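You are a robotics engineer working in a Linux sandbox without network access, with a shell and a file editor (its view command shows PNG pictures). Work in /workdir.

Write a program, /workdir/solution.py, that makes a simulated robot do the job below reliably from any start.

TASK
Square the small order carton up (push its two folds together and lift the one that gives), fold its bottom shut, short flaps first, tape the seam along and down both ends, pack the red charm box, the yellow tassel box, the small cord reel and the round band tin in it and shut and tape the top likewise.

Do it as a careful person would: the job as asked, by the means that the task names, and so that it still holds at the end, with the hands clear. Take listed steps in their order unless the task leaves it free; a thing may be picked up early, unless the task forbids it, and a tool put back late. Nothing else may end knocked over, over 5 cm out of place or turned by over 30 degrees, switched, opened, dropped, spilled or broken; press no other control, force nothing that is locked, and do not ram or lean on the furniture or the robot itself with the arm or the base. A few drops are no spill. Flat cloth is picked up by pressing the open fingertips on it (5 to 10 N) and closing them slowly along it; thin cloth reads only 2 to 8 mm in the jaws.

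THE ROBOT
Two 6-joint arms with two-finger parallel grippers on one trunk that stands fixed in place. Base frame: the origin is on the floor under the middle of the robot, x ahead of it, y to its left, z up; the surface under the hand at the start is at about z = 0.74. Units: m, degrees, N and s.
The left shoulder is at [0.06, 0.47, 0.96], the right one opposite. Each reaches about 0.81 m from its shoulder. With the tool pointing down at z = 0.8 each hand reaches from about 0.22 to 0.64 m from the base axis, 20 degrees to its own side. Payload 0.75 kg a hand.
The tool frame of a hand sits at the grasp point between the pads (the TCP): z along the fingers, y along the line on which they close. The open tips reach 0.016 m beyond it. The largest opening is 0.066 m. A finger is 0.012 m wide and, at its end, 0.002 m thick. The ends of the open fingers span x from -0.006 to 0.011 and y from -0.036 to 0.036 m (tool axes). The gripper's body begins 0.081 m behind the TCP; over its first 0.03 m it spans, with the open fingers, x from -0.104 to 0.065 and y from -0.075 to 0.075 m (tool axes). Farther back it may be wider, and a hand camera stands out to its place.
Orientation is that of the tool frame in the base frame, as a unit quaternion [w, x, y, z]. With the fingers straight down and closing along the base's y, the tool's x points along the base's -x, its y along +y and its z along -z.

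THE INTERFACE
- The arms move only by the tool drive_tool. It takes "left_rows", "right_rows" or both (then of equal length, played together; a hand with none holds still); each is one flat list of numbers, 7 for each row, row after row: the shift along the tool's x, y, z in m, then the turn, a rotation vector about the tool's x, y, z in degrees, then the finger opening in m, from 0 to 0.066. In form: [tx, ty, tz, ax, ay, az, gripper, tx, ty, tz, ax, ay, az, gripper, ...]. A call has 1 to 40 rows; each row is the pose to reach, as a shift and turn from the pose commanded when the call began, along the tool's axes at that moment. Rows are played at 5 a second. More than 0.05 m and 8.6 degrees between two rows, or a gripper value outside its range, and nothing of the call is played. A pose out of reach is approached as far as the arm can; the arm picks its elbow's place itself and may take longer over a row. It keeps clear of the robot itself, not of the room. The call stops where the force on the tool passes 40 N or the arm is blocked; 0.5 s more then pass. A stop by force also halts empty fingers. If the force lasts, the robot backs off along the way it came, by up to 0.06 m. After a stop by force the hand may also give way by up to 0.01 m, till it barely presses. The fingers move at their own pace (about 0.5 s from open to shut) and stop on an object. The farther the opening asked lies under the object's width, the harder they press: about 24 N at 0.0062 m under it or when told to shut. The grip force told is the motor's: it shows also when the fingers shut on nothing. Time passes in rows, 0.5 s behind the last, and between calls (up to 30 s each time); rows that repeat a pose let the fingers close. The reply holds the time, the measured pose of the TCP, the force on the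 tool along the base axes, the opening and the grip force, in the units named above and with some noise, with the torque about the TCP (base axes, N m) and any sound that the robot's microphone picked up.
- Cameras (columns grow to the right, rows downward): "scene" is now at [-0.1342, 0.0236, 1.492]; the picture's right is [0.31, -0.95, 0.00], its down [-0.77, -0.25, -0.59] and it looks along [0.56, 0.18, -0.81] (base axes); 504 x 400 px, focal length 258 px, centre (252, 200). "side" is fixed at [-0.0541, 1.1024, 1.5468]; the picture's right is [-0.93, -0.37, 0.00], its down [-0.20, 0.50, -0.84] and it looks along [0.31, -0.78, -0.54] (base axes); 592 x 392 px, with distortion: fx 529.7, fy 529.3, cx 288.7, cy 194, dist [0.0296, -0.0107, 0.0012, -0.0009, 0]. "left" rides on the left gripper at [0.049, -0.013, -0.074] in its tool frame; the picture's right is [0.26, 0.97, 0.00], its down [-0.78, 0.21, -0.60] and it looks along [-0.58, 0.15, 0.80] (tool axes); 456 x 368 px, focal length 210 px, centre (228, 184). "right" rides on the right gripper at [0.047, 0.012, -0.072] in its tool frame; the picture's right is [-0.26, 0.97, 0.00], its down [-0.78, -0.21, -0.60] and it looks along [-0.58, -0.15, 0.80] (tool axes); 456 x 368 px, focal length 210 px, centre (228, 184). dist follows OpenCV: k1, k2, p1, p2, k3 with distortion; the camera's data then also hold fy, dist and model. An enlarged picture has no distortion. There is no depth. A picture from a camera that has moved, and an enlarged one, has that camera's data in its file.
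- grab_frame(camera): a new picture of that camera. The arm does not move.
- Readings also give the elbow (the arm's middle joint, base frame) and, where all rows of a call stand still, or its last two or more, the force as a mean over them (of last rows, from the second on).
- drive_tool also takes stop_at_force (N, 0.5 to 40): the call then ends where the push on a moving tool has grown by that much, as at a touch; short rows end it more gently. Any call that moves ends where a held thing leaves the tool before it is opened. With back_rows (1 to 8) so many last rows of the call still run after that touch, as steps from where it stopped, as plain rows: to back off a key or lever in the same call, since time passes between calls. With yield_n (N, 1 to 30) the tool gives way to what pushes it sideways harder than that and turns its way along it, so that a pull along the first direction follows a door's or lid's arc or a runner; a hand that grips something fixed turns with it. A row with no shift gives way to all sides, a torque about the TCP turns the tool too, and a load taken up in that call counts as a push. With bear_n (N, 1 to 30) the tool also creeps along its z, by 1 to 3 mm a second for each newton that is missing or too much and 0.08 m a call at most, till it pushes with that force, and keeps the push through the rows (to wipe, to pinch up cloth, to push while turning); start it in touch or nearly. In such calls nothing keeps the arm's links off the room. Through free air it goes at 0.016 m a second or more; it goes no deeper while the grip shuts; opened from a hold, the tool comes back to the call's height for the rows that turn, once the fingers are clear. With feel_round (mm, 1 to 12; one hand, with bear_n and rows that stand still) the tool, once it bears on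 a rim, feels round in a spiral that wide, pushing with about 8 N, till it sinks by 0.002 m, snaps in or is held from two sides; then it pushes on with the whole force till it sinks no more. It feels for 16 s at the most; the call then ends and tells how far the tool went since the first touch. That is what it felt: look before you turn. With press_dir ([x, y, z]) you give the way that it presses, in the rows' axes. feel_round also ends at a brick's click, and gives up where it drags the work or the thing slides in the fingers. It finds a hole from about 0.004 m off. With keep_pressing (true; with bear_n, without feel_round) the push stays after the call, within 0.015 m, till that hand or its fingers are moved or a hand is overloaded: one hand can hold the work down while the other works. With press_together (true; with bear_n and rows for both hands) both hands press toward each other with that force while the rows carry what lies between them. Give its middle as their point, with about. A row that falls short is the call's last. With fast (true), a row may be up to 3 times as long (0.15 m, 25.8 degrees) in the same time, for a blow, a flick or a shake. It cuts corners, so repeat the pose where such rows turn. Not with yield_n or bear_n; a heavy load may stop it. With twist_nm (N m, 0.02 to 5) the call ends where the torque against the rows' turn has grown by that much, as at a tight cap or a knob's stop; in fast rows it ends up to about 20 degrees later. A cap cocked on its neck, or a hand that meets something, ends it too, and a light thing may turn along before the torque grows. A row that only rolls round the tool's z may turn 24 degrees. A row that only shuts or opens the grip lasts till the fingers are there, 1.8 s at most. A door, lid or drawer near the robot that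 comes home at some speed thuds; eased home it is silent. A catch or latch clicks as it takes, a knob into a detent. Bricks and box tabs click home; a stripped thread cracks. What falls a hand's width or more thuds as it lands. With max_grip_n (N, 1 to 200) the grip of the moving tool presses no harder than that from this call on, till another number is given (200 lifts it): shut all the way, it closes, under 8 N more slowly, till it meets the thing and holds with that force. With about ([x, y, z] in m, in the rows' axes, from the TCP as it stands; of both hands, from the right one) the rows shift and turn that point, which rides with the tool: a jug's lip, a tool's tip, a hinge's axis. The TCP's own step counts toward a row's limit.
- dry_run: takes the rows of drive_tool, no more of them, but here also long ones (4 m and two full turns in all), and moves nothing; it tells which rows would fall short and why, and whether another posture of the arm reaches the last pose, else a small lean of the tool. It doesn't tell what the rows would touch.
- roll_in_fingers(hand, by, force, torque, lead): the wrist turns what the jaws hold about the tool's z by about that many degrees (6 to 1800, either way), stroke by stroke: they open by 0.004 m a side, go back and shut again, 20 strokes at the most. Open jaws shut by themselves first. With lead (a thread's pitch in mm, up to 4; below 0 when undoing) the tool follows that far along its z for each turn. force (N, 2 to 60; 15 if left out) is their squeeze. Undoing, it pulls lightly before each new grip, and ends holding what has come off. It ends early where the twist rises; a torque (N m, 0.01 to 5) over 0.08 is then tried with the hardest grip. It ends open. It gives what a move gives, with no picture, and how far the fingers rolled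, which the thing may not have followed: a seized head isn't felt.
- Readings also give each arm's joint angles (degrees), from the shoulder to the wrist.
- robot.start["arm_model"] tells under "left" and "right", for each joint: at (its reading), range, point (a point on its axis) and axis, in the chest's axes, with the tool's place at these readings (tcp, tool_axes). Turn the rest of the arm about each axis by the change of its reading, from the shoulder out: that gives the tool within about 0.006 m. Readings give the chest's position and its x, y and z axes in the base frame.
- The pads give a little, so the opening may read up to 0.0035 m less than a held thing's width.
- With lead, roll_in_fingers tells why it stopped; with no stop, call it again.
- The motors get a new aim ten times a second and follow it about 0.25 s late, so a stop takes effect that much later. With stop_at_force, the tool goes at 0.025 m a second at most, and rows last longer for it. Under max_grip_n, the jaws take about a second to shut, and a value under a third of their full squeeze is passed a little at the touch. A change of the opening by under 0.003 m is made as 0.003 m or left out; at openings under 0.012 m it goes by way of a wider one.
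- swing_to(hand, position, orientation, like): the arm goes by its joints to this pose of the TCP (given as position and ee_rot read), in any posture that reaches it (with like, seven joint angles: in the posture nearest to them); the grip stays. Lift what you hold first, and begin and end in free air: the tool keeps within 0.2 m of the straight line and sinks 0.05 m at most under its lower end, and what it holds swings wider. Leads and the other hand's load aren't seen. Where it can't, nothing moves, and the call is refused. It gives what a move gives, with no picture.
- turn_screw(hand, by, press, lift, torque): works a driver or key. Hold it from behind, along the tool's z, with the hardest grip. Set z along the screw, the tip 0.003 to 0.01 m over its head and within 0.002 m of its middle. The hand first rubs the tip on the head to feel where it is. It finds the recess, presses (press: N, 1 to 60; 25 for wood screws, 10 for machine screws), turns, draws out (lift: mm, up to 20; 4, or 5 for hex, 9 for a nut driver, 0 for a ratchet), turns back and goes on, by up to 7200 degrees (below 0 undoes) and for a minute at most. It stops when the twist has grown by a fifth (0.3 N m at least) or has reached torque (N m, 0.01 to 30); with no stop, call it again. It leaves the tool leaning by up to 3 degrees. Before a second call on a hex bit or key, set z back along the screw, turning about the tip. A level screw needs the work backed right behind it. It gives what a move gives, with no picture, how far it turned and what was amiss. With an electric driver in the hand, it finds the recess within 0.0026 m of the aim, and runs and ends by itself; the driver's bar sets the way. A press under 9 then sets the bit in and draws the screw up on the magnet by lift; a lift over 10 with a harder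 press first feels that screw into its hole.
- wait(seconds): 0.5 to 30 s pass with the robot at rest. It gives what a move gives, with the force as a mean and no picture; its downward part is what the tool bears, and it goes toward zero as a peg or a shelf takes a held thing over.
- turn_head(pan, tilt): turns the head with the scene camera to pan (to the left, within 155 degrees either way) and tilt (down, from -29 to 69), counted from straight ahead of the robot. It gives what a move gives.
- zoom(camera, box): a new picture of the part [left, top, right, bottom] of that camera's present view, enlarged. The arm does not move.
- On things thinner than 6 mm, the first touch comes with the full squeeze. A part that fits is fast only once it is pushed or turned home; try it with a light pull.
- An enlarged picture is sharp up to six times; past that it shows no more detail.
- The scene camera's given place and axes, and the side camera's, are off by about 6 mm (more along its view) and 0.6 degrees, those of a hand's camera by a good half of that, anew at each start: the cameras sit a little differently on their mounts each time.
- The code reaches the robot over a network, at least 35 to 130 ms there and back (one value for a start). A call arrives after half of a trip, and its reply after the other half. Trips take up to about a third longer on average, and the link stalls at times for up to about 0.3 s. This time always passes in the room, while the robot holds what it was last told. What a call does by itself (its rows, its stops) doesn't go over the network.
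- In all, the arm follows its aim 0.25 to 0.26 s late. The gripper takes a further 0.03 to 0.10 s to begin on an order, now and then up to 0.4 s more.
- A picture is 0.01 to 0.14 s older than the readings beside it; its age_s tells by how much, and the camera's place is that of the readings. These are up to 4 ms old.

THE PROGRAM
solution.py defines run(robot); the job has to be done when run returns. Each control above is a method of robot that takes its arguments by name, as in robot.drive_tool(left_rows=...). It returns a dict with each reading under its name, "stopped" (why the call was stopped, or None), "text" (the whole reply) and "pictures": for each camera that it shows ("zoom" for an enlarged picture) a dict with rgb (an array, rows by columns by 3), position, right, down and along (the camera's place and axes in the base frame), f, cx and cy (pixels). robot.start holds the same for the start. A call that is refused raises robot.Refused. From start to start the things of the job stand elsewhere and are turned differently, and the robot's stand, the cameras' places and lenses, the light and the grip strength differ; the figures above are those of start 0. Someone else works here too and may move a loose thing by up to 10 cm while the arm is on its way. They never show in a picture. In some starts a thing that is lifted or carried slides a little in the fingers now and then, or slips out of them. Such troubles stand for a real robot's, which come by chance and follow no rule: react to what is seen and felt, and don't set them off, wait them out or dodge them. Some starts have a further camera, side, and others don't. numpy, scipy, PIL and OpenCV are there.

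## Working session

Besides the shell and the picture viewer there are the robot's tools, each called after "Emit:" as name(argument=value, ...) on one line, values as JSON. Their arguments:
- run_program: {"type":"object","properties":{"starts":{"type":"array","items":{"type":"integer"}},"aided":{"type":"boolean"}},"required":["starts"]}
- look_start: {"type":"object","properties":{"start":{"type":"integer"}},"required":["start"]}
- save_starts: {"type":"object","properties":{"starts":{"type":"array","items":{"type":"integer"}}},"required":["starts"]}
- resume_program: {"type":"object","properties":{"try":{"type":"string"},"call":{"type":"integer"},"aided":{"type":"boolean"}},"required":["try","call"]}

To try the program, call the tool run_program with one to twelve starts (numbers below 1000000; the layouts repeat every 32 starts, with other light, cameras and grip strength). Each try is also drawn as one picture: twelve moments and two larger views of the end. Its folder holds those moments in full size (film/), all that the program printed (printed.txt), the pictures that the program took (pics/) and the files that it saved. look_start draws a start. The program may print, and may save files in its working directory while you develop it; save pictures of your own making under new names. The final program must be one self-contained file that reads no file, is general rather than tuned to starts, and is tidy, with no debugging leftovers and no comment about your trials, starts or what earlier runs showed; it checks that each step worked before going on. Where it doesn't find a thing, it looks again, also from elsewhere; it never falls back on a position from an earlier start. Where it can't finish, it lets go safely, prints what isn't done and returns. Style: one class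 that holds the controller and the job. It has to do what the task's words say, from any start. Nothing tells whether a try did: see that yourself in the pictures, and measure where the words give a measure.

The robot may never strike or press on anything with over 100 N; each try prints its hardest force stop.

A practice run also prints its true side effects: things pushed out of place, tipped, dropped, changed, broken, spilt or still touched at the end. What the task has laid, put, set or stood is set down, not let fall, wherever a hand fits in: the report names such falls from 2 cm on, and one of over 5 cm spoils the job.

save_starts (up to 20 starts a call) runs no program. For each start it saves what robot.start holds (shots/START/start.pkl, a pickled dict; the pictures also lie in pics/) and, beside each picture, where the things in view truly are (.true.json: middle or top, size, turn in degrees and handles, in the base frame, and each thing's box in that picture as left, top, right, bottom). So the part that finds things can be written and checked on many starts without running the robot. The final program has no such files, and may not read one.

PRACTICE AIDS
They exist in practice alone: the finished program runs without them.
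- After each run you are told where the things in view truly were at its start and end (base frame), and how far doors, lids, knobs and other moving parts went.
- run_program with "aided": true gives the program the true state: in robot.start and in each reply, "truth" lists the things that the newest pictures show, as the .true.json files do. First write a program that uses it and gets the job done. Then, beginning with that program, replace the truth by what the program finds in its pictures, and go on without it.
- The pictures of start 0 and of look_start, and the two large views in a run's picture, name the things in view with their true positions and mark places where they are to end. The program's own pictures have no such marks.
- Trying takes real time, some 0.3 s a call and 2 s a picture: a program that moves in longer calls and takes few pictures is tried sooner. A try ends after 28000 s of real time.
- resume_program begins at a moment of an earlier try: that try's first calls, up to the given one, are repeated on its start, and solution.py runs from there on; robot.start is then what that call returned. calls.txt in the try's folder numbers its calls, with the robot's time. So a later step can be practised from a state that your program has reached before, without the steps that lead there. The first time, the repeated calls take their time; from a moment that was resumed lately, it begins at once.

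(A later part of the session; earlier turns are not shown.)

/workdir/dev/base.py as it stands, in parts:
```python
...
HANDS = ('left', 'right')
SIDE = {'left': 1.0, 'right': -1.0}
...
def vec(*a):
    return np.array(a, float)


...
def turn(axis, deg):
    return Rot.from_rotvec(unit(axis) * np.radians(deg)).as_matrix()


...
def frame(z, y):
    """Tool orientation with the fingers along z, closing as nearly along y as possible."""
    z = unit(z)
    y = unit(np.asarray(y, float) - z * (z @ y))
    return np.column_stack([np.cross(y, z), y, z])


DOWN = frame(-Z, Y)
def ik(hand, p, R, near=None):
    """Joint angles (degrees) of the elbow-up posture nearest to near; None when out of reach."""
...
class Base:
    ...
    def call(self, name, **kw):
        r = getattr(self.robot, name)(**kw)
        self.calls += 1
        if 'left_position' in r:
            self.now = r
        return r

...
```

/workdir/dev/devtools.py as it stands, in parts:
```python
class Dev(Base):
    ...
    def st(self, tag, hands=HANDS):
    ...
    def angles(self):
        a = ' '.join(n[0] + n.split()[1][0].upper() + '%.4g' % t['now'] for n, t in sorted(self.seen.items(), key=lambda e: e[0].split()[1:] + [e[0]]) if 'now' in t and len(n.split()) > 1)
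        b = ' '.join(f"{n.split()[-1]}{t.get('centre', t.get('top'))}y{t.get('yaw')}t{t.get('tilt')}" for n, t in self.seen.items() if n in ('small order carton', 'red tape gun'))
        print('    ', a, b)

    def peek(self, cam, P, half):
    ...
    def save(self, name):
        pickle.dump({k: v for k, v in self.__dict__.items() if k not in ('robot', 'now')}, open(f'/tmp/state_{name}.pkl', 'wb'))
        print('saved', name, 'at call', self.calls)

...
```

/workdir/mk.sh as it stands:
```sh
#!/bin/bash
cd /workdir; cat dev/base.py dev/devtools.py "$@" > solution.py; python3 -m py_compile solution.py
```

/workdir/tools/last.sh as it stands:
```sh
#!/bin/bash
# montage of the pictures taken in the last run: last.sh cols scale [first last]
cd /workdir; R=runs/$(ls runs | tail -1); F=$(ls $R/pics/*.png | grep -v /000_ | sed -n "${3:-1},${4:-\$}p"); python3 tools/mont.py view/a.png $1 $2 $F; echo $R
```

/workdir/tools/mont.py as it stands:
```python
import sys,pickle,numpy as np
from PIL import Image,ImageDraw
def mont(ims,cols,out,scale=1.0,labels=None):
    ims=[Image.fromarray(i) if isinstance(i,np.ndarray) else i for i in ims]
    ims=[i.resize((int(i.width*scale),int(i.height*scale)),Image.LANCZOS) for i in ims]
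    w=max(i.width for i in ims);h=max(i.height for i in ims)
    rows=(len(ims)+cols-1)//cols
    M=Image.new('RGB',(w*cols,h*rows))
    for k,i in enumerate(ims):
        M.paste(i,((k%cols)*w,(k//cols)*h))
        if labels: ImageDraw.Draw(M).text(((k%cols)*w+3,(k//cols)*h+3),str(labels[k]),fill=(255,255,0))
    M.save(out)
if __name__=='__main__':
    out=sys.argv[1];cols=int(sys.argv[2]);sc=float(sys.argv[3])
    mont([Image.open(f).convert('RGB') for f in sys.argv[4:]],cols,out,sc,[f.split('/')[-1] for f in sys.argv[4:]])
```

```bash
cd /workdir; cat > /tmp/k2.py <<'EOF'
import sys; sys.path.insert(0,'/workdir/dev')
from base import *
np.set_printoptions(suppress=True,precision=0,linewidth=200)
def sin(a): return np.sin(np.radians(a))
def cos(a): return np.cos(np.radians(a))
def gunR(t, lean):
    u=-(Z*cos(lean)+t*sin(lean)); w=np.cross(Z,t); return np.column_stack([u,np.cross(w,u),w])
GRIP=vec(-.184,.036,-.005); RG=frame(vec(sin(39),0,-cos(39)),Y)
def path(c,t,rim,l0=-5,l1=55):
    P=[(c-t*.135+Z*(rim-.06),l0),(c-t*.135+Z*(rim+.012),l0),(c-t*.06+Z*(rim+.015),0),(c+Z*(rim+.015),5),(c+t*.12+Z*(rim+.015),20),(c+t*.135+Z*rim,l1),(c+t*.135+Z*(rim-.055),l1)]
    return [(r+gunR(t,a)@GRIP,gunR(t,a)@RG) for r,a in P]
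if __name__=='__main__':
  for az in (150,165,180,195,210,225):
    t=turn(Z,az)@X
    for x in (.34,.38,.42):
        row=[]
        for y in (0,-.05,-.1,-.15):
            dm=0;q5=999;q6=0;q4=0
            for rim in (.93,.845):
                q=vec(40,20,90,-80,60,-100)
                for p,R in path(vec(x,y,0),t,rim):
                    dm=max(dm,np.linalg.norm(p-.2*R[:,2]-vec(.06,-.47,.96)))
                    q1=ik('right',p,R,q)
                    if q1 is not None: q=q1; q5=min(q5,abs(q[4])); q6=max(q6,abs(q[5])); q4=max(q4,abs(q[3]))
            row.append('d%.2f q5>%3d q4<%3d q6<%3d'%(dm,q5,q4,q6))
        print(az,x,' | '.join(row))
  t=-X
  for rim in (.93,.845):
    q=vec(40,20,90,-80,60,-100)
    for p,R in path(vec(.37,-.08,0),t,rim):
        q=ik('right',p,R,q); print(q, (p*1000), (p-.2*R[:,2])*1000)
EOF
python3 /tmp/k2.py
```

```text
150 0.34 d0.56 q5> 24 q4<255 q6< 63 | d0.52 q5> 22 q4<257 q6< 73 | d0.49 q5> 22 q4<259 q6< 80 | d0.48 q5> 24 q4<260 q6< 86
150 0.38 d0.56 q5> 26 q4<257 q6< 60 | d0.54 q5> 24 q4<260 q6< 69 | d0.53 q5> 24 q4<263 q6< 77 | d0.51 q5> 26 q4<265 q6< 83
150 0.42 d0.59 q5> 29 q4<259 q6< 56 | d0.57 q5> 27 q4<263 q6< 65 | d0.56 q5> 27 q4<266 q6< 72 | d0.55 q5> 26 q4<269 q6< 78
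165 0.34 d0.59 q5> 27 q4<268 q6< 67 | d0.57 q5> 24 q4<271 q6< 74 | d0.55 q5> 23 q4<272 q6< 81 | d0.53 q5> 22 q4<272 q6< 87
165 0.38 d0.62 q5> 24 q4<273 q6< 64 | d0.60 q5> 21 q4<276 q6< 71 | d0.58 q5> 19 q4<278 q6< 77 | d0.57 q5> 18 q4<279 q6< 83
165 0.42 d0.65 q5> 22 q4<277 q6< 65 | d0.63 q5> 19 q4<281 q6< 72 | d0.61 q5> 16 q4<284 q6< 78 | d0.60 q5> 16 q4<272 q6<111
180 0.34 d0.64 q5> 17 q4<274 q6<114 | d0.62 q5> 16 q4<274 q6<111 | d0.60 q5> 17 q4<171 q6<135 | d0.58 q5> 22 q4<164 q6<137
180 0.38 d0.67 q5> 18 q4<170 q6<138 | d0.65 q5> 18 q4<165 q6<136 | d0.63 q5> 21 q4<159 q6<137 | d0.62 q5> 26 q4<152 q6<141
180 0.42 d0.70 q5> 21 q4<163 q6<138 | d0.68 q5> 22 q4<157 q6<137 | d0.66 q5> 25 q4<151 q6<138 | d0.65 q5> 30 q4<145 q6<144
195 0.34 d0.70 q5> 25 q4<147 q6<137 | d0.67 q5> 27 q4<143 q6<143 | d0.65 q5> 32 q4<140 q6<152 | d0.63 q5> 40 q4<135 q6<161
195 0.38 d0.73 q5> 16 q4<154 q6<135 | d0.70 q5> 16 q4<155 q6<145 | d0.68 q5> 16 q4<156 q6<165 | d0.66 q5> 15 q4<156 q6<191
195 0.42 d0.76 q5>  8 q4<168 q6<122 | d0.73 q5>  4 q4<172 q6<135 | d0.71 q5>  3 q4<180 q6<108 | d0.69 q5>  9 q4<141 q6<234
210 0.34 d0.74 q5>  9 q4<202 q6<211 | d0.71 q5> 15 q4<130 q6<231 | d0.69 q5> 27 q4<129 q6<218 | d0.67 q5> 66 q4<129 q6<193
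210 0.38 d0.77 q5> 21 q4<130 q6<226 | d0.74 q5> 30 q4<129 q6<222 | d0.72 q5> 46 q4<129 q6<214 | d0.70 q5> 67 q4<128 q6<209
210 0.42 d0.80 q5> 30 q4<130 q6<220 | d0.78 q5> 40 q4<129 q6<217 | d0.75 q5> 54 q4<128 q6<214 | d0.73 q5> 68 q4<128 q6<212
225 0.34 d0.78 q5> 55 q4<128 q6<213 | d0.75 q5> 66 q4<128 q6<212 | d0.72 q5> 75 q4<129 q6<214 | d0.70 q5> 84 q4<130 q6<219
225 0.38 d0.81 q5> 60 q4<126 q6<211 | d0.78 q5> 68 q4<128 q6<212 | d0.75 q5> 75 q4<129 q6<213 | d0.73 q5> 82 q4<130 q6<217
225 0.42 d0.84 q5> 64 q4<126 q6<208 | d0.81 q5> 70 q4<126 q6<210 | d0.78 q5> 76 q4<128 q6<212 | d0.76 q5> 82 q4<129 q6<214
[  25.   51.   25. -133.  -83.  -59.] [ 557.  -75. 1050.] [ 568. -230. 1176.]
None [ 557.  -75. 1122.] [ 568. -230. 1248.]
[ 31.  24.  58.  45.  73. 117.] [ 466.  -75. 1129.] [ 466. -230. 1255.]
[ 37.   8.  81.  43.  60. 113.] [ 390.  -75. 1131.] [ 379. -230. 1257.]
[ 64. -17. 110.  15.  35. 136.] [ 221.  -75. 1130.] [ 178. -230. 1248.]
[104. -16. 131.  95. -43.  43.] [ 105.  -75. 1065.] [   2. -230. 1137.]
[104. -10. 137.  82. -44.  61.] [ 105.  -75. 1010.] [   2. -230. 1082.]
[  25.   48.   47. -130.  -70.  -74.] [557. -75. 965.] [ 568. -230. 1091.]
[  25.   49.   31. -133.  -80.  -62.] [ 557.  -75. 1037.] [ 568. -230. 1163.]
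[  31.   23.   74. -130.  -61.  -76.] [ 466.  -75. 1044.] [ 466. -230. 1170.]
[  37.    9.   95. -129.  -49.  -81.] [ 390.  -75. 1046.] [ 379. -230. 1172.]
[  64.  -14.  124. -152.  -19.  -58.] [ 221.  -75. 1045.] [ 178. -230. 1163.]
[ 104.   -5.  140. -106.   45. -108.] [105. -75. 980.] [   2. -230. 1052.]
[ 104.    6.  143. -117.   50.  -92.] [105. -75. 925.] [   2. -230.  997.]
```

```bash
cd /workdir; cat >> dev/base.py <<'EOF'


def sin(deg):
    return np.sin(np.radians(deg))


def cos(deg):
    return np.cos(np.radians(deg))


def heading(deg):
    return vec(cos(deg), sin(deg), 0)


def aim(az, tilt, roll=0.0):
    """A tool that points toward azimuth az, tilt degrees off straight down, with its camera side up."""
    return turn(Z, az) @ turn(Y, -tilt) @ turn(Z, 180) @ DOWN @ turn(Z, roll)
EOF
cat > dev/e18.py <<'EOF'

def run(robot):
    j = Dev(robot)
    def look():
        j.peek('scene',[.4,.0,.92],.3); j.angles()
    j.views={}
    def go(ws,**kw): return j.go(**{h:[w[h] for w in ws] for h in HANDS},**kw)
    def at(tip,R,g=0.0): return (tip-.016*R[:,2],R,g)
    def spin(c,yaw,f,out=0,dz=0):
        u=heading(yaw); n=heading(yaw-90)
        return {h:at(c+SIDE[h]*(.09*u+(.0915+out)*n)+Z*dz,aim(-SIDE[h]*90-22*(1-f),62)) for h in HANDS}
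    c0=vec(.397,-.002,.89); c1=vec(.375,-.04,.89)
    go([{h:(j.cmd[h][0]+vec(0,SIDE[h]*.1,.06),None) for h in HANDS},spin(c0,89,0,.03,.15),spin(c0,89,0,.025)]); j.st('pre')
    go([spin(c0+(c1-c0)*f,89+83*f,f) for f in np.linspace(0,1,10)],step=.015,hold=1); j.st('turned')
    go([spin(c1,172,1,.04)]); look()
    T=j.T['small order carton']; yaw=T['yaw']+180; cc=vec(*T['centre'][:2],.9265)+heading(yaw-90)*.0865; print(cc,yaw)
    n=heading(yaw-90); u=heading(yaw)
    def long(phi,out=.004,r=.06,dz=0):
        return {h:at(cc+SIDE[h]*n*(.0865-r*sin(phi)+out*cos(phi))+Z*(.0035+dz+r*cos(phi)+out*sin(phi)),aim(yaw-90+(180 if h=='left' else 0),np.interp(phi,[0,90],[65,45]))) for h in HANDS}
    go([long(0,.03)])
    for ps in ((0,10,20),(30,45,60,75,90)):
        go([long(p) for p in ps],step=.008,hold=1); j.st(str(ps)); look()
    j.call('wait',seconds=8)
    go([long(70),long(45),long(25),long(20,.03,dz=.04)],step=.015); j.st('off'); look()
    j.cc,j.yaw=cc,yaw
    j.save('tent')
EOF
python3 - <<'EOF'
import sys; sys.path.insert(0,'/workdir/dev')
from base import *
np.set_printoptions(suppress=True,precision=2)
print(aim(90,60)); z=vec(0,sin(60),-cos(60)); print(frame(z,np.cross(z,Z)))
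EOF
./mk.sh dev/e18.py
```

```text
[[ 0.    1.    0.  ]
 [ 0.5  -0.    0.87]
 [ 0.87 -0.   -0.5 ]]
[[ 0.    1.    0.  ]
 [ 0.5  -0.    0.87]
 [ 0.87  0.   -0.5 ]]
```

Emit:
resume_program(try="031_start0", call=68, aided=true)

```text
start 0: the program ran to its end; ended at 184 s after 13 calls; force stops 0; side effects: none; picture: runs/033_start0/film.png
truly, at the start (base frame, m): small order carton middle [0.432, 0.135, 0.742], turned -90.0 degrees; red charm box middle [0.384, 0.394, 0.758], turned -149.0 degrees; small order carton inside top [0.387, 0.135, 0.828], turned -90.0 degrees; yellow tassel box middle [0.562, 0.394, 0.756], turned 148.0 degrees; small cord reel middle [0.285, -0.196, 0.759], turned 19.0 degrees; round band tin middle [0.524, -0.213, 0.755], turned 101.0 degrees; small order carton left bottom flap middle [0.342, 0.17, 0.749], turned to 0.0 degrees (shut 90.0, open 0.0); small order carton left wall middle [0.432, 0.17, 0.749], turned to 2.0 degrees (shut 90.0, open 0.0); small order carton front bottom flap middle [0.338, 0.135, 0.742], turned to 0.0 degrees (shut 90.0, open 0.0); small order carton back bottom flap middle [0.338, -0.035, 0.752], turned to 0.0 degrees (shut 90.0, open 0.0); small order carton left top flap middle [0.522, 0.17, 0.749], turned to 0.0 degrees (shut 90.0, open 0.0); small order carton back wall middle [0.432, -0.035, 0.752], turned to 178.0 degrees (shut 90.0, open 0.0); small order carton front top flap middle [0.526, 0.135, 0.742], turned to 0.0 degrees (shut 90.0, open 0.0); small order carton back top flap middle [0.526, -0.035, 0.752], turned to 0.0 degrees (shut 90.0, open 0.0)
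truly, at the end (base frame, m): small order carton middle [0.357, -0.127, 0.876], turned -4.0 degrees; red charm box middle [0.384, 0.394, 0.758], turned -149.0 degrees; small order carton inside top [0.363, -0.04, 0.921], turned -4.0 degrees; yellow tassel box middle [0.562, 0.394, 0.756], turned 148.0 degrees; small cord reel middle [0.285, -0.196, 0.759], turned 19.0 degrees; round band tin middle [0.524, -0.213, 0.755], turned 101.0 degrees; small order carton back bottom flap middle [0.372, 0.019, 0.961], turned to 38.7 degrees (shut 90.0, open 0.0); small order carton front bottom flap middle [0.359, -0.099, 0.96], turned to 40.0 degrees (shut 90.0, open 0.0); small order carton back wall middle [0.374, 0.046, 0.876], turned to 91.7 degrees (shut 90.0, open 0.0); small order carton left bottom flap middle [0.287, -0.036, 0.925], turned to 88.3 degrees (shut 90.0, open 0.0); small order carton right bottom flap middle [0.444, -0.044, 0.925], turned to 88.2 degrees (shut 90.0, open 0.0); small order carton left wall middle [0.244, -0.032, 0.876], turned to 88.3 degrees (shut 90.0, open 0.0); small order carton right wall middle [0.487, -0.049, 0.876], turned to 88.3 degrees (shut 90.0, open 0.0); small order carton back top flap middle [0.374, 0.047, 0.783], turned to -0.4 degrees (shut 90.0, open 0.0); small order carton front top flap middle [0.357, -0.126, 0.783], turned to 1.2 degrees (shut 90.0, open 0.0); small order carton left top flap middle [0.244, -0.032, 0.787], turned to -0.0 degrees (shut 90.0, open 0.0)
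truly, parts that move: small order carton left bottom flap turns from 90 (shut) to 0 (open) degrees: 0 at the start, 0 to 144.8 on the way, 88.3 at the end; small order carton left wall turns from 90 (shut) to 0 (open) degrees: 2 at the start, 2 to 90.7 on the way, 88.3 at the end; small order carton front bottom flap turns from 90 (shut) to 0 (open) degrees: 0 at the start, -1.2 to 70 on the way, 40 at the end; small order carton back bottom flap turns from 90 (shut) to 0 (open) degrees: 0 at the start, 0 to 68 on the way, 38.7 at the end; small order carton left top flap turns from 90 (shut) to 0 (open) degrees: 0 at the start, 0 to 0 on the way, -0 at the end; small order carton back wall turns from 90 (shut) to 0 (open) degrees: 178 at the start, 89.3 to 178 on the way, 91.7 at the end; small order carton front top flap turns from 90 (shut) to 0 (open) degrees: 0 at the start, 0 to 1.8 on the way, 1.2 at the end; small order carton back top flap turns from 90 (shut) to 0 (open) degrees: 0 at the start, -0.5 to 0 on the way, -0.4 at the end
[1|160s] pre: L [0.524,0.096,0.918] e[4,-4,20] r[-1,-2,0] F[0,-1,0] g0.0 R [0.275,-0.096,0.911] e[1,7,14] r[1,-2,1] F[1,0,1] g0.0
[2|165s] turned: L [0.302,0.073,0.904] e[4,-4,7] r[-1,-1,0] F[2,-1,-3] g0.0 R [0.453,-0.154,0.91] e[1,4,12] r[1,-1,0] F[-3,-1,0] g0.0
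     bB0 fB-1.1 lB88.3 rB87.1 bT-0 fT0.9 rT-0 bW92.3 lW87.7 rW87.7 carton[0.357, -0.126, 0.876]y-4.0t90
[ 0.36303393 -0.03971071  0.9265    ] 176.0
[7|170s] (0,10,20): L [0.378,0.053,1.01] e[9,9,15] r[-1,-1,1] F[-2,6,1] g0.0 R [0.362,-0.128,1.008] e[5,-5,12] r[1,-1,-1] F[-1,-6,1] g0.0
     bB12.2 fB13.2 lB88.3 rB87.3 bT-0 fT0.9 rT-0 bW92 lW88 rW88 carton[0.357, -0.126, 0.876]y-4.0t90
[9|173s] (30,45,60,75,90): L [0.374,-0.001,0.97] e[8,1,25] r[-2,-2,1] F[1,1,6] g0.0 R [0.366,-0.076,0.966] e[6,1,20] r[2,-1,0] F[1,0,6] g0.0
     bB66.7 fB69.1 lB89.1 rB89.1 bT-0.5 fT1.3 rT-0 bW91.6 lW88.4 rW88.4 carton[0.357, -0.127, 0.876]y-4.0t90
[12|184s] off: L [0.371,0.066,1.049] e[0,-2,4] r[-1,-1,0] F[2,-2,-1] g0.0 R [0.354,-0.147,1.047] e[-1,1,2] r[1,0,0] F[1,0,-2] g0.0
     bB38.7 fB40 lB88.3 rB88.2 bT-0.4 fT1.2 lT-0 bW91.7 lW88.3 rW88.3 carton[0.357, -0.127, 0.876]y-4.0t90
saved tent at call 13
```

```bash
cd /workdir; tools/last.sh 3 0.8 1
```

```text
runs/033_start0
```

View /workdir/view/a.png

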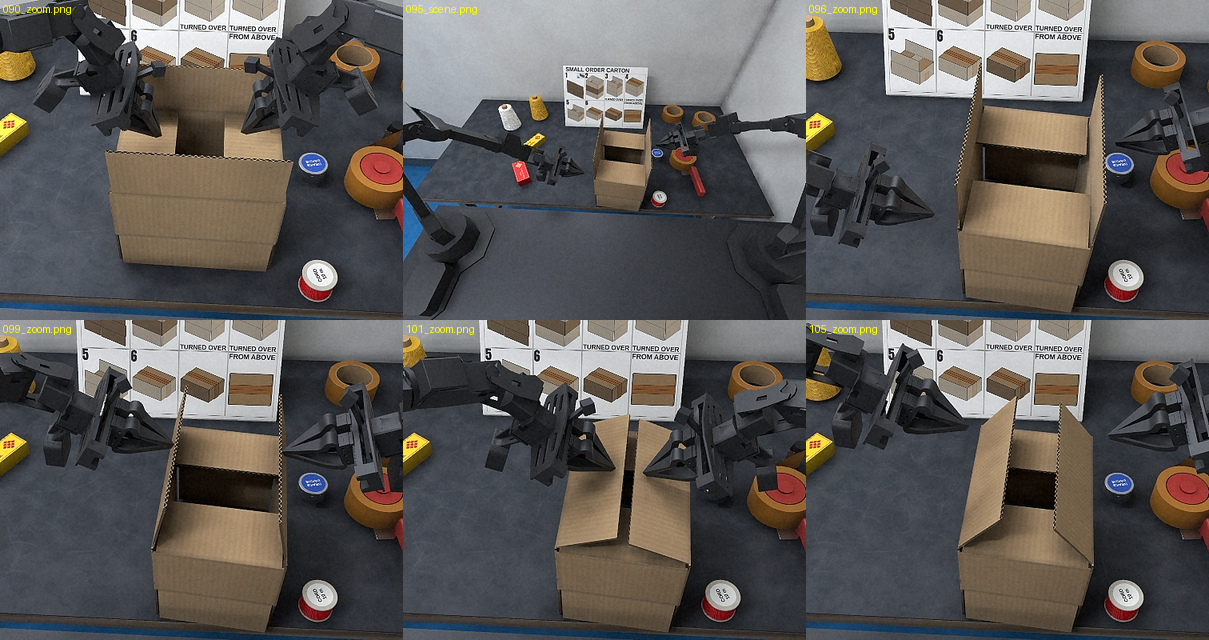

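```bash
cd /workdir; tail -5 runs/033_start0/calls.txt; cat dev/base.py; cat dev/devtools.py; cat mk.sh
```

```text
77 172.8 s drive_tool
78 172.9 s zoom
79 181.5 s wait
80 184.1 s drive_tool
81 184.2 s zoom
import numpy as np, json, time, os, pickle
from scipy.spatial.transform import Rotation as Rot
import cv2

HANDS = ('left', 'right')
SIDE = {'left': 1.0, 'right': -1.0}
TABLE = 0.74
OPEN = 0.066
X, Y, Z = np.eye(3)


def vec(*a):
    return np.array(a, float)


def unit(v):
    v = np.asarray(v, float)
    return v / np.linalg.norm(v)


def turn(axis, deg):
    return Rot.from_rotvec(unit(axis) * np.radians(deg)).as_matrix()


def rotvec(R):
    return np.degrees(Rot.from_matrix(R).as_rotvec())


def frame(z, y):
    """Tool orientation with the fingers along z, closing as nearly along y as possible."""
    z = unit(z)
    y = unit(np.asarray(y, float) - z * (z @ y))
    return np.column_stack([np.cross(y, z), y, z])


DOWN = frame(-Z, Y)


def ik(hand, p, R, near=None):
    """Joint angles (degrees) of the elbow-up posture nearest to near; None when out of reach."""
    w = p - 0.2 * R[:, 2] - vec(0.06, 0.47 * SIDE[hand], 0.96)
    az = np.degrees(np.arctan2(w[1], w[0]))
    r = np.hypot(w[0], w[1]); d = np.hypot(r, w[2]); a, b = 0.3058, 0.3
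    if d >= a + b or d < 0.05:
        return None
    e = np.degrees(np.arccos((d * d - a * a - b * b) / (2 * a * b)))
    up = np.degrees(np.arctan2(r, w[2]) - np.arccos((a * a + d * d - b * b) / (2 * a * d)))
    F = turn(Z, az) @ turn(Y, up + e)
    M = F.T @ R
    q5 = np.degrees(np.arccos(np.clip(M[2, 2], -1, 1)))
    q4 = np.degrees(np.arctan2(M[1, 2], M[0, 2]))
    q40 = 0.0 if near is None else near[3]
    half_turns = np.round((q40 - q4) / 180)
    q4, q5 = q4 + 180 * half_turns, q5 * (-1) ** half_turns
    N = (turn(Z, q4) @ turn(Y, q5)).T @ M
    q6 = np.degrees(np.arctan2(N[1, 0], N[0, 0]))
    if near is not None:
        q6 += 360 * np.round((near[5] - q6) / 360)
    return vec(az, up - 11.3, e + 11.3, q4, q5, q6)


def fk(hand, q):
    """The tool's position and orientation at these joint angles."""
    A = turn(Z, q[0]) @ turn(Y, q[1] + 11.3)
    F = A @ turn(Y, q[2] - 11.3)
    R = F @ turn(Z, q[3]) @ turn(Y, q[4]) @ turn(Z, q[5])
    return vec(0.06, 0.47 * SIDE[hand], 0.96) + 0.3058 * A[:, 2] + 0.3 * F[:, 2] + 0.2 * R[:, 2], R


STIFF = vec(78, 500, 450, 30, 80, 25)


def loaded(hand, p, R, F, at=None):
    """The pose to command so that the soft arm rests at (p, R) while it pushes with force F."""
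    q = ik(hand, p, R)
    if q is None:
        return p, R
    at = p if at is None else at
    local = R.T @ (at - p)
    p0, R0 = fk(hand, q)
    torque = []
    for d in np.eye(6):
        p1, R1 = fk(hand, q + 0.1 * d)
        torque.append((p1 + R1 @ local - p0 - R0 @ local) @ F / np.radians(0.1))
    return fk(hand, q + np.degrees(np.array(torque) / STIFF))


class Base:
    def __init__(self, robot):
        self.robot = robot
        self.now = robot.start
        self.calls = 0
        self.cmd = {h: self.pose(h) for h in HANDS}
        self.gap = {h: min(OPEN, max(0.0, self.now[h + '_finger_gap'])) for h in HANDS}

    def call(self, name, **kw):
        r = getattr(self.robot, name)(**kw)
        self.calls += 1
        if 'left_position' in r:
            self.now = r
        return r

    def pose(self, hand):
        w, x, y, z = self.now[hand + '_ee_rot']
        return np.array(self.now[hand + '_position'], float), Rot.from_quat([x, y, z, w]).as_matrix()

    def force(self, hand):
        return np.array(self.now[hand + '_force'], float)

    def play(self, tracks, **kw):
        """Plays rows given as absolute (position, orientation, opening); returns why it stopped."""
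        n = max(len(t) for t in tracks.values())
        for i in range(0, n, 40):
            args, last = dict(kw), {}
            for h, t in tracks.items():
                p0, R0 = self.cmd[h]
                rows = []
                for k in range(i, min(i + 40, n)):
                    p, R, g = last[h] = t[min(k, len(t) - 1)]
                    rows += [*(R0.T @ (p - p0)), *rotvec(R0.T @ R), min(OPEN, max(0.0, g))]
                args[h + '_rows'] = [round(float(v), 5) for v in rows]
            r = self.call('drive_tool', **args)
            for h, (p, R, g) in last.items():
                self.cmd[h], self.gap[h] = (p, R), g
                if r['stopped'] or h + ' hand out of reach' in r['text']:
                    self.cmd[h] = self.pose(h)
            if r['stopped']:
                return r['stopped']
        return None

    def go(self, step=0.035, deg=7.0, hold=0, left=None, right=None, **kw):
        """Moves through waypoints (position, orientation[, opening]); None keeps a part as it is."""
        ways = {h: ([w] if isinstance(w, tuple) else list(w)) for h, w in (('left', left), ('right', right)) if w is not None}
        at = {h: (*self.cmd[h], self.gap[h]) for h in ways}
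        tracks = {h: [] for h in ways}
        for k in range(max(len(w) for w in ways.values())):
            to = {}
            for h, w in ways.items():
                w = (*w[min(k, len(w) - 1)], None)[:3]
                to[h] = tuple(b if a is None else a for a, b in zip(w, at[h]))
            n = max(max(np.linalg.norm(to[h][0] - at[h][0]) / step,
                        np.linalg.norm(rotvec(at[h][1].T @ to[h][1])) / deg) for h in ways)
            n = max(1, int(np.ceil(n - 1e-6)))
            for h in ways:
                rv = np.radians(rotvec(at[h][1].T @ to[h][1]))
                for s in np.arange(1, n + 1) / n:
                    tracks[h].append((at[h][0] + s * (to[h][0] - at[h][0]),
                                      at[h][1] @ Rot.from_rotvec(s * rv).as_matrix(), to[h][2]))
            at = to
        for h in ways:
            tracks[h] += [tracks[h][-1]] * hold
        return self.play(tracks, **kw)

    def swing(self, hand, p, R, like=None):
        q = ik(hand, p, R) if like is None else like
        m = -SIDE[hand]
        x, y, z, w = Rot.from_matrix(R).as_quat()
        self.call('swing_to', hand=hand, position=[float(v) for v in p], orientation=[float(v) for v in (w, x, y, z)],
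                  like=[float(v) for v in (m * q[0], q[1], 0, q[2], m * q[3], q[4], m * q[5])])
        self.cmd[hand] = self.pose(hand) if self.now['stopped'] else (p, R)
        return self.now['stopped']

    def joints(self, hand):
        q, m = self.now[hand + '_joint angles'], -SIDE[hand]
        return vec(m * q[0], q[1], q[3], m * q[4], q[5], m * q[6])

    def glide(self, deg=7.0, **goals):
        """Moves the arms by their joints through postures."""
        tracks = {}
        for h, qs in goals.items():
            q0 = ik(h, *self.cmd[h], self.joints(h))
            tracks[h] = []
            for q1 in qs:
                n = 1
                while True:
                    way = [fk(h, q0 + (q1 - q0) * s) for s in np.arange(n + 1) / n]
                    if np.abs(q1 - q0).max() / n < 10 and all(np.linalg.norm(a[0] - b[0]) < 0.04 and np.linalg.norm(rotvec(a[1].T @ b[1])) < deg for a, b in zip(way, way[1:])):
                        break
                    n += 1
                tracks[h] += [(*w, self.gap[h]) for w in way[1:]]
                q0 = q1
        return self.play(tracks)

    def settle(self, targets, tol=0.0015, tries=3):
        """Corrects the commands till the measured poses meet the targets."""
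        for _ in range(tries):
            moves = {}
            for h, (p, R) in targets.items():
                q, S = self.pose(h)
                if np.linalg.norm(p - q) > tol or np.linalg.norm(rotvec(R @ S.T)) > 1.0:
                    moves[h] = (self.cmd[h][0] + p - q, R @ S.T @ self.cmd[h][1])
            if not moves:
                return
            self.go(**moves)

    def grab(self, cam):
        r = self.call('grab_frame', camera=cam)
        self.note(r)
        return r['pictures'][cam]

    def zoom(self, cam, box):
        r = self.call('zoom', camera=cam, box=[int(round(v)) for v in box])
        self.note(r)
        return r['pictures']['zoom']

    def note(self, r):
        pass


def project(pic, P):
    d = np.asarray(P, float) - pic['position']
    z = d @ pic['along']
    return np.stack([pic['cx'] + pic['f'] * (d @ pic['right']) / z, pic['cy'] + pic['f'] * (d @ pic['down']) / z], -1)


def sin(deg):
    return np.sin(np.radians(deg))


def cos(deg):
    return np.cos(np.radians(deg))


def heading(deg):
    return vec(cos(deg), sin(deg), 0)


def aim(az, tilt, roll=0.0):
    """A tool that points toward azimuth az, tilt degrees off straight down, with its camera side up."""
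    return turn(Z, az) @ turn(Y, -tilt) @ turn(Z, 180) @ DOWN @ turn(Z, roll)

class Dev(Base):
    def __init__(self, robot):
        super().__init__(robot)
        self.T = {}
        self.views = dict(robot.start.get('pictures') or {})
        self.note(robot.start)
        self.t0 = time.time()

    def call(self, name, **kw):
        r = super().call(name, **kw)
        for l in r['text'].split('\n'):
            if name in ('drive_tool', 'swing_to') and not r.get('stopped') and not any(l.startswith(k) for k in ('t:', 'left_', 'right_', 'chest', 'head', 'left joints', 'right joints', 'stops so far')): print('   TEXT', self.calls, l[:200])
        return r

    def note(self, r):
        self.seen = {t['name'].replace('small order carton ', ''): t for t in r.get('truth') or []}
        self.T.update(self.seen)

    def st(self, tag, hands=HANDS):
        with open('/workdir/dev/stiff.log', 'a') as f:
            for h in hands:
                q = ik(h, *self.cmd[h], self.joints(h))
                if q is not None and not self.now.get('stopped'):
                    f.write(json.dumps([h, q.tolist(), self.joints(h).tolist(), self.now[h + '_force'], self.now[h + '_moment']]) + '\n')
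        s = f'[{self.calls}|{self.now["t"]:.0f}s] {tag}:'
        for h in hands:
            p, R = self.pose(h)
            s += f' {h[0].upper()} {np.round(p,3).tolist()} e{np.round((p-self.cmd[h][0])*1000).astype(int).tolist()} r{np.round(rotvec(R@self.cmd[h][1].T)).astype(int).tolist()} F{np.round(self.force(h)).astype(int).tolist()} g{self.now[h+"_finger_gap"]*1000:.1f}'
        if self.now.get('stopped'): s += ' STOP ' + str(self.now['stopped'])[11:95]
        for l in self.now['text'].split('\n'):
            if 'sound' in l.lower() or 'heard' in l.lower(): s += ' ' + l
        print(s.replace(', ', ','))

    def angles(self):
        a = ' '.join(n[0] + n.split()[1][0].upper() + '%.4g' % t['now'] for n, t in sorted(self.seen.items(), key=lambda e: e[0].split()[1:] + [e[0]]) if 'now' in t and len(n.split()) > 1)
        b = ' '.join(f"{n.split()[-1]}{t.get('centre', t.get('top'))}y{t.get('yaw')}t{t.get('tilt')}" for n, t in self.seen.items() if n in ('small order carton', 'red tape gun'))
        print('    ', a, b)

    def peek(self, cam, P, half):
        if cam not in self.views: self.views[cam] = self.grab(cam)
        p = self.views[cam]
        u, v = project(p, P)
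        h = half * p['f'] / ((np.asarray(P) - p['position']) @ p['along'])
        H, W = p['rgb'].shape[:2]
        k = H / W
        h = min(h, W / 2)
        u = np.clip(u, h, W - h); v = np.clip(v, h * k, H - h * k)
        return self.zoom(cam, [u - h, v - h * k, u + h, v + h * k])

    def save(self, name):
        pickle.dump({k: v for k, v in self.__dict__.items() if k not in ('robot', 'now')}, open(f'/tmp/state_{name}.pkl', 'wb'))
        print('saved', name, 'at call', self.calls)

    def load(self, name):
        self.__dict__.update(pickle.load(open(f'/tmp/state_{name}.pkl', 'rb')))
#!/bin/bash
cd /workdir; cat dev/base.py dev/devtools.py "$@" > solution.py; python3 -m py_compile solution.py
```

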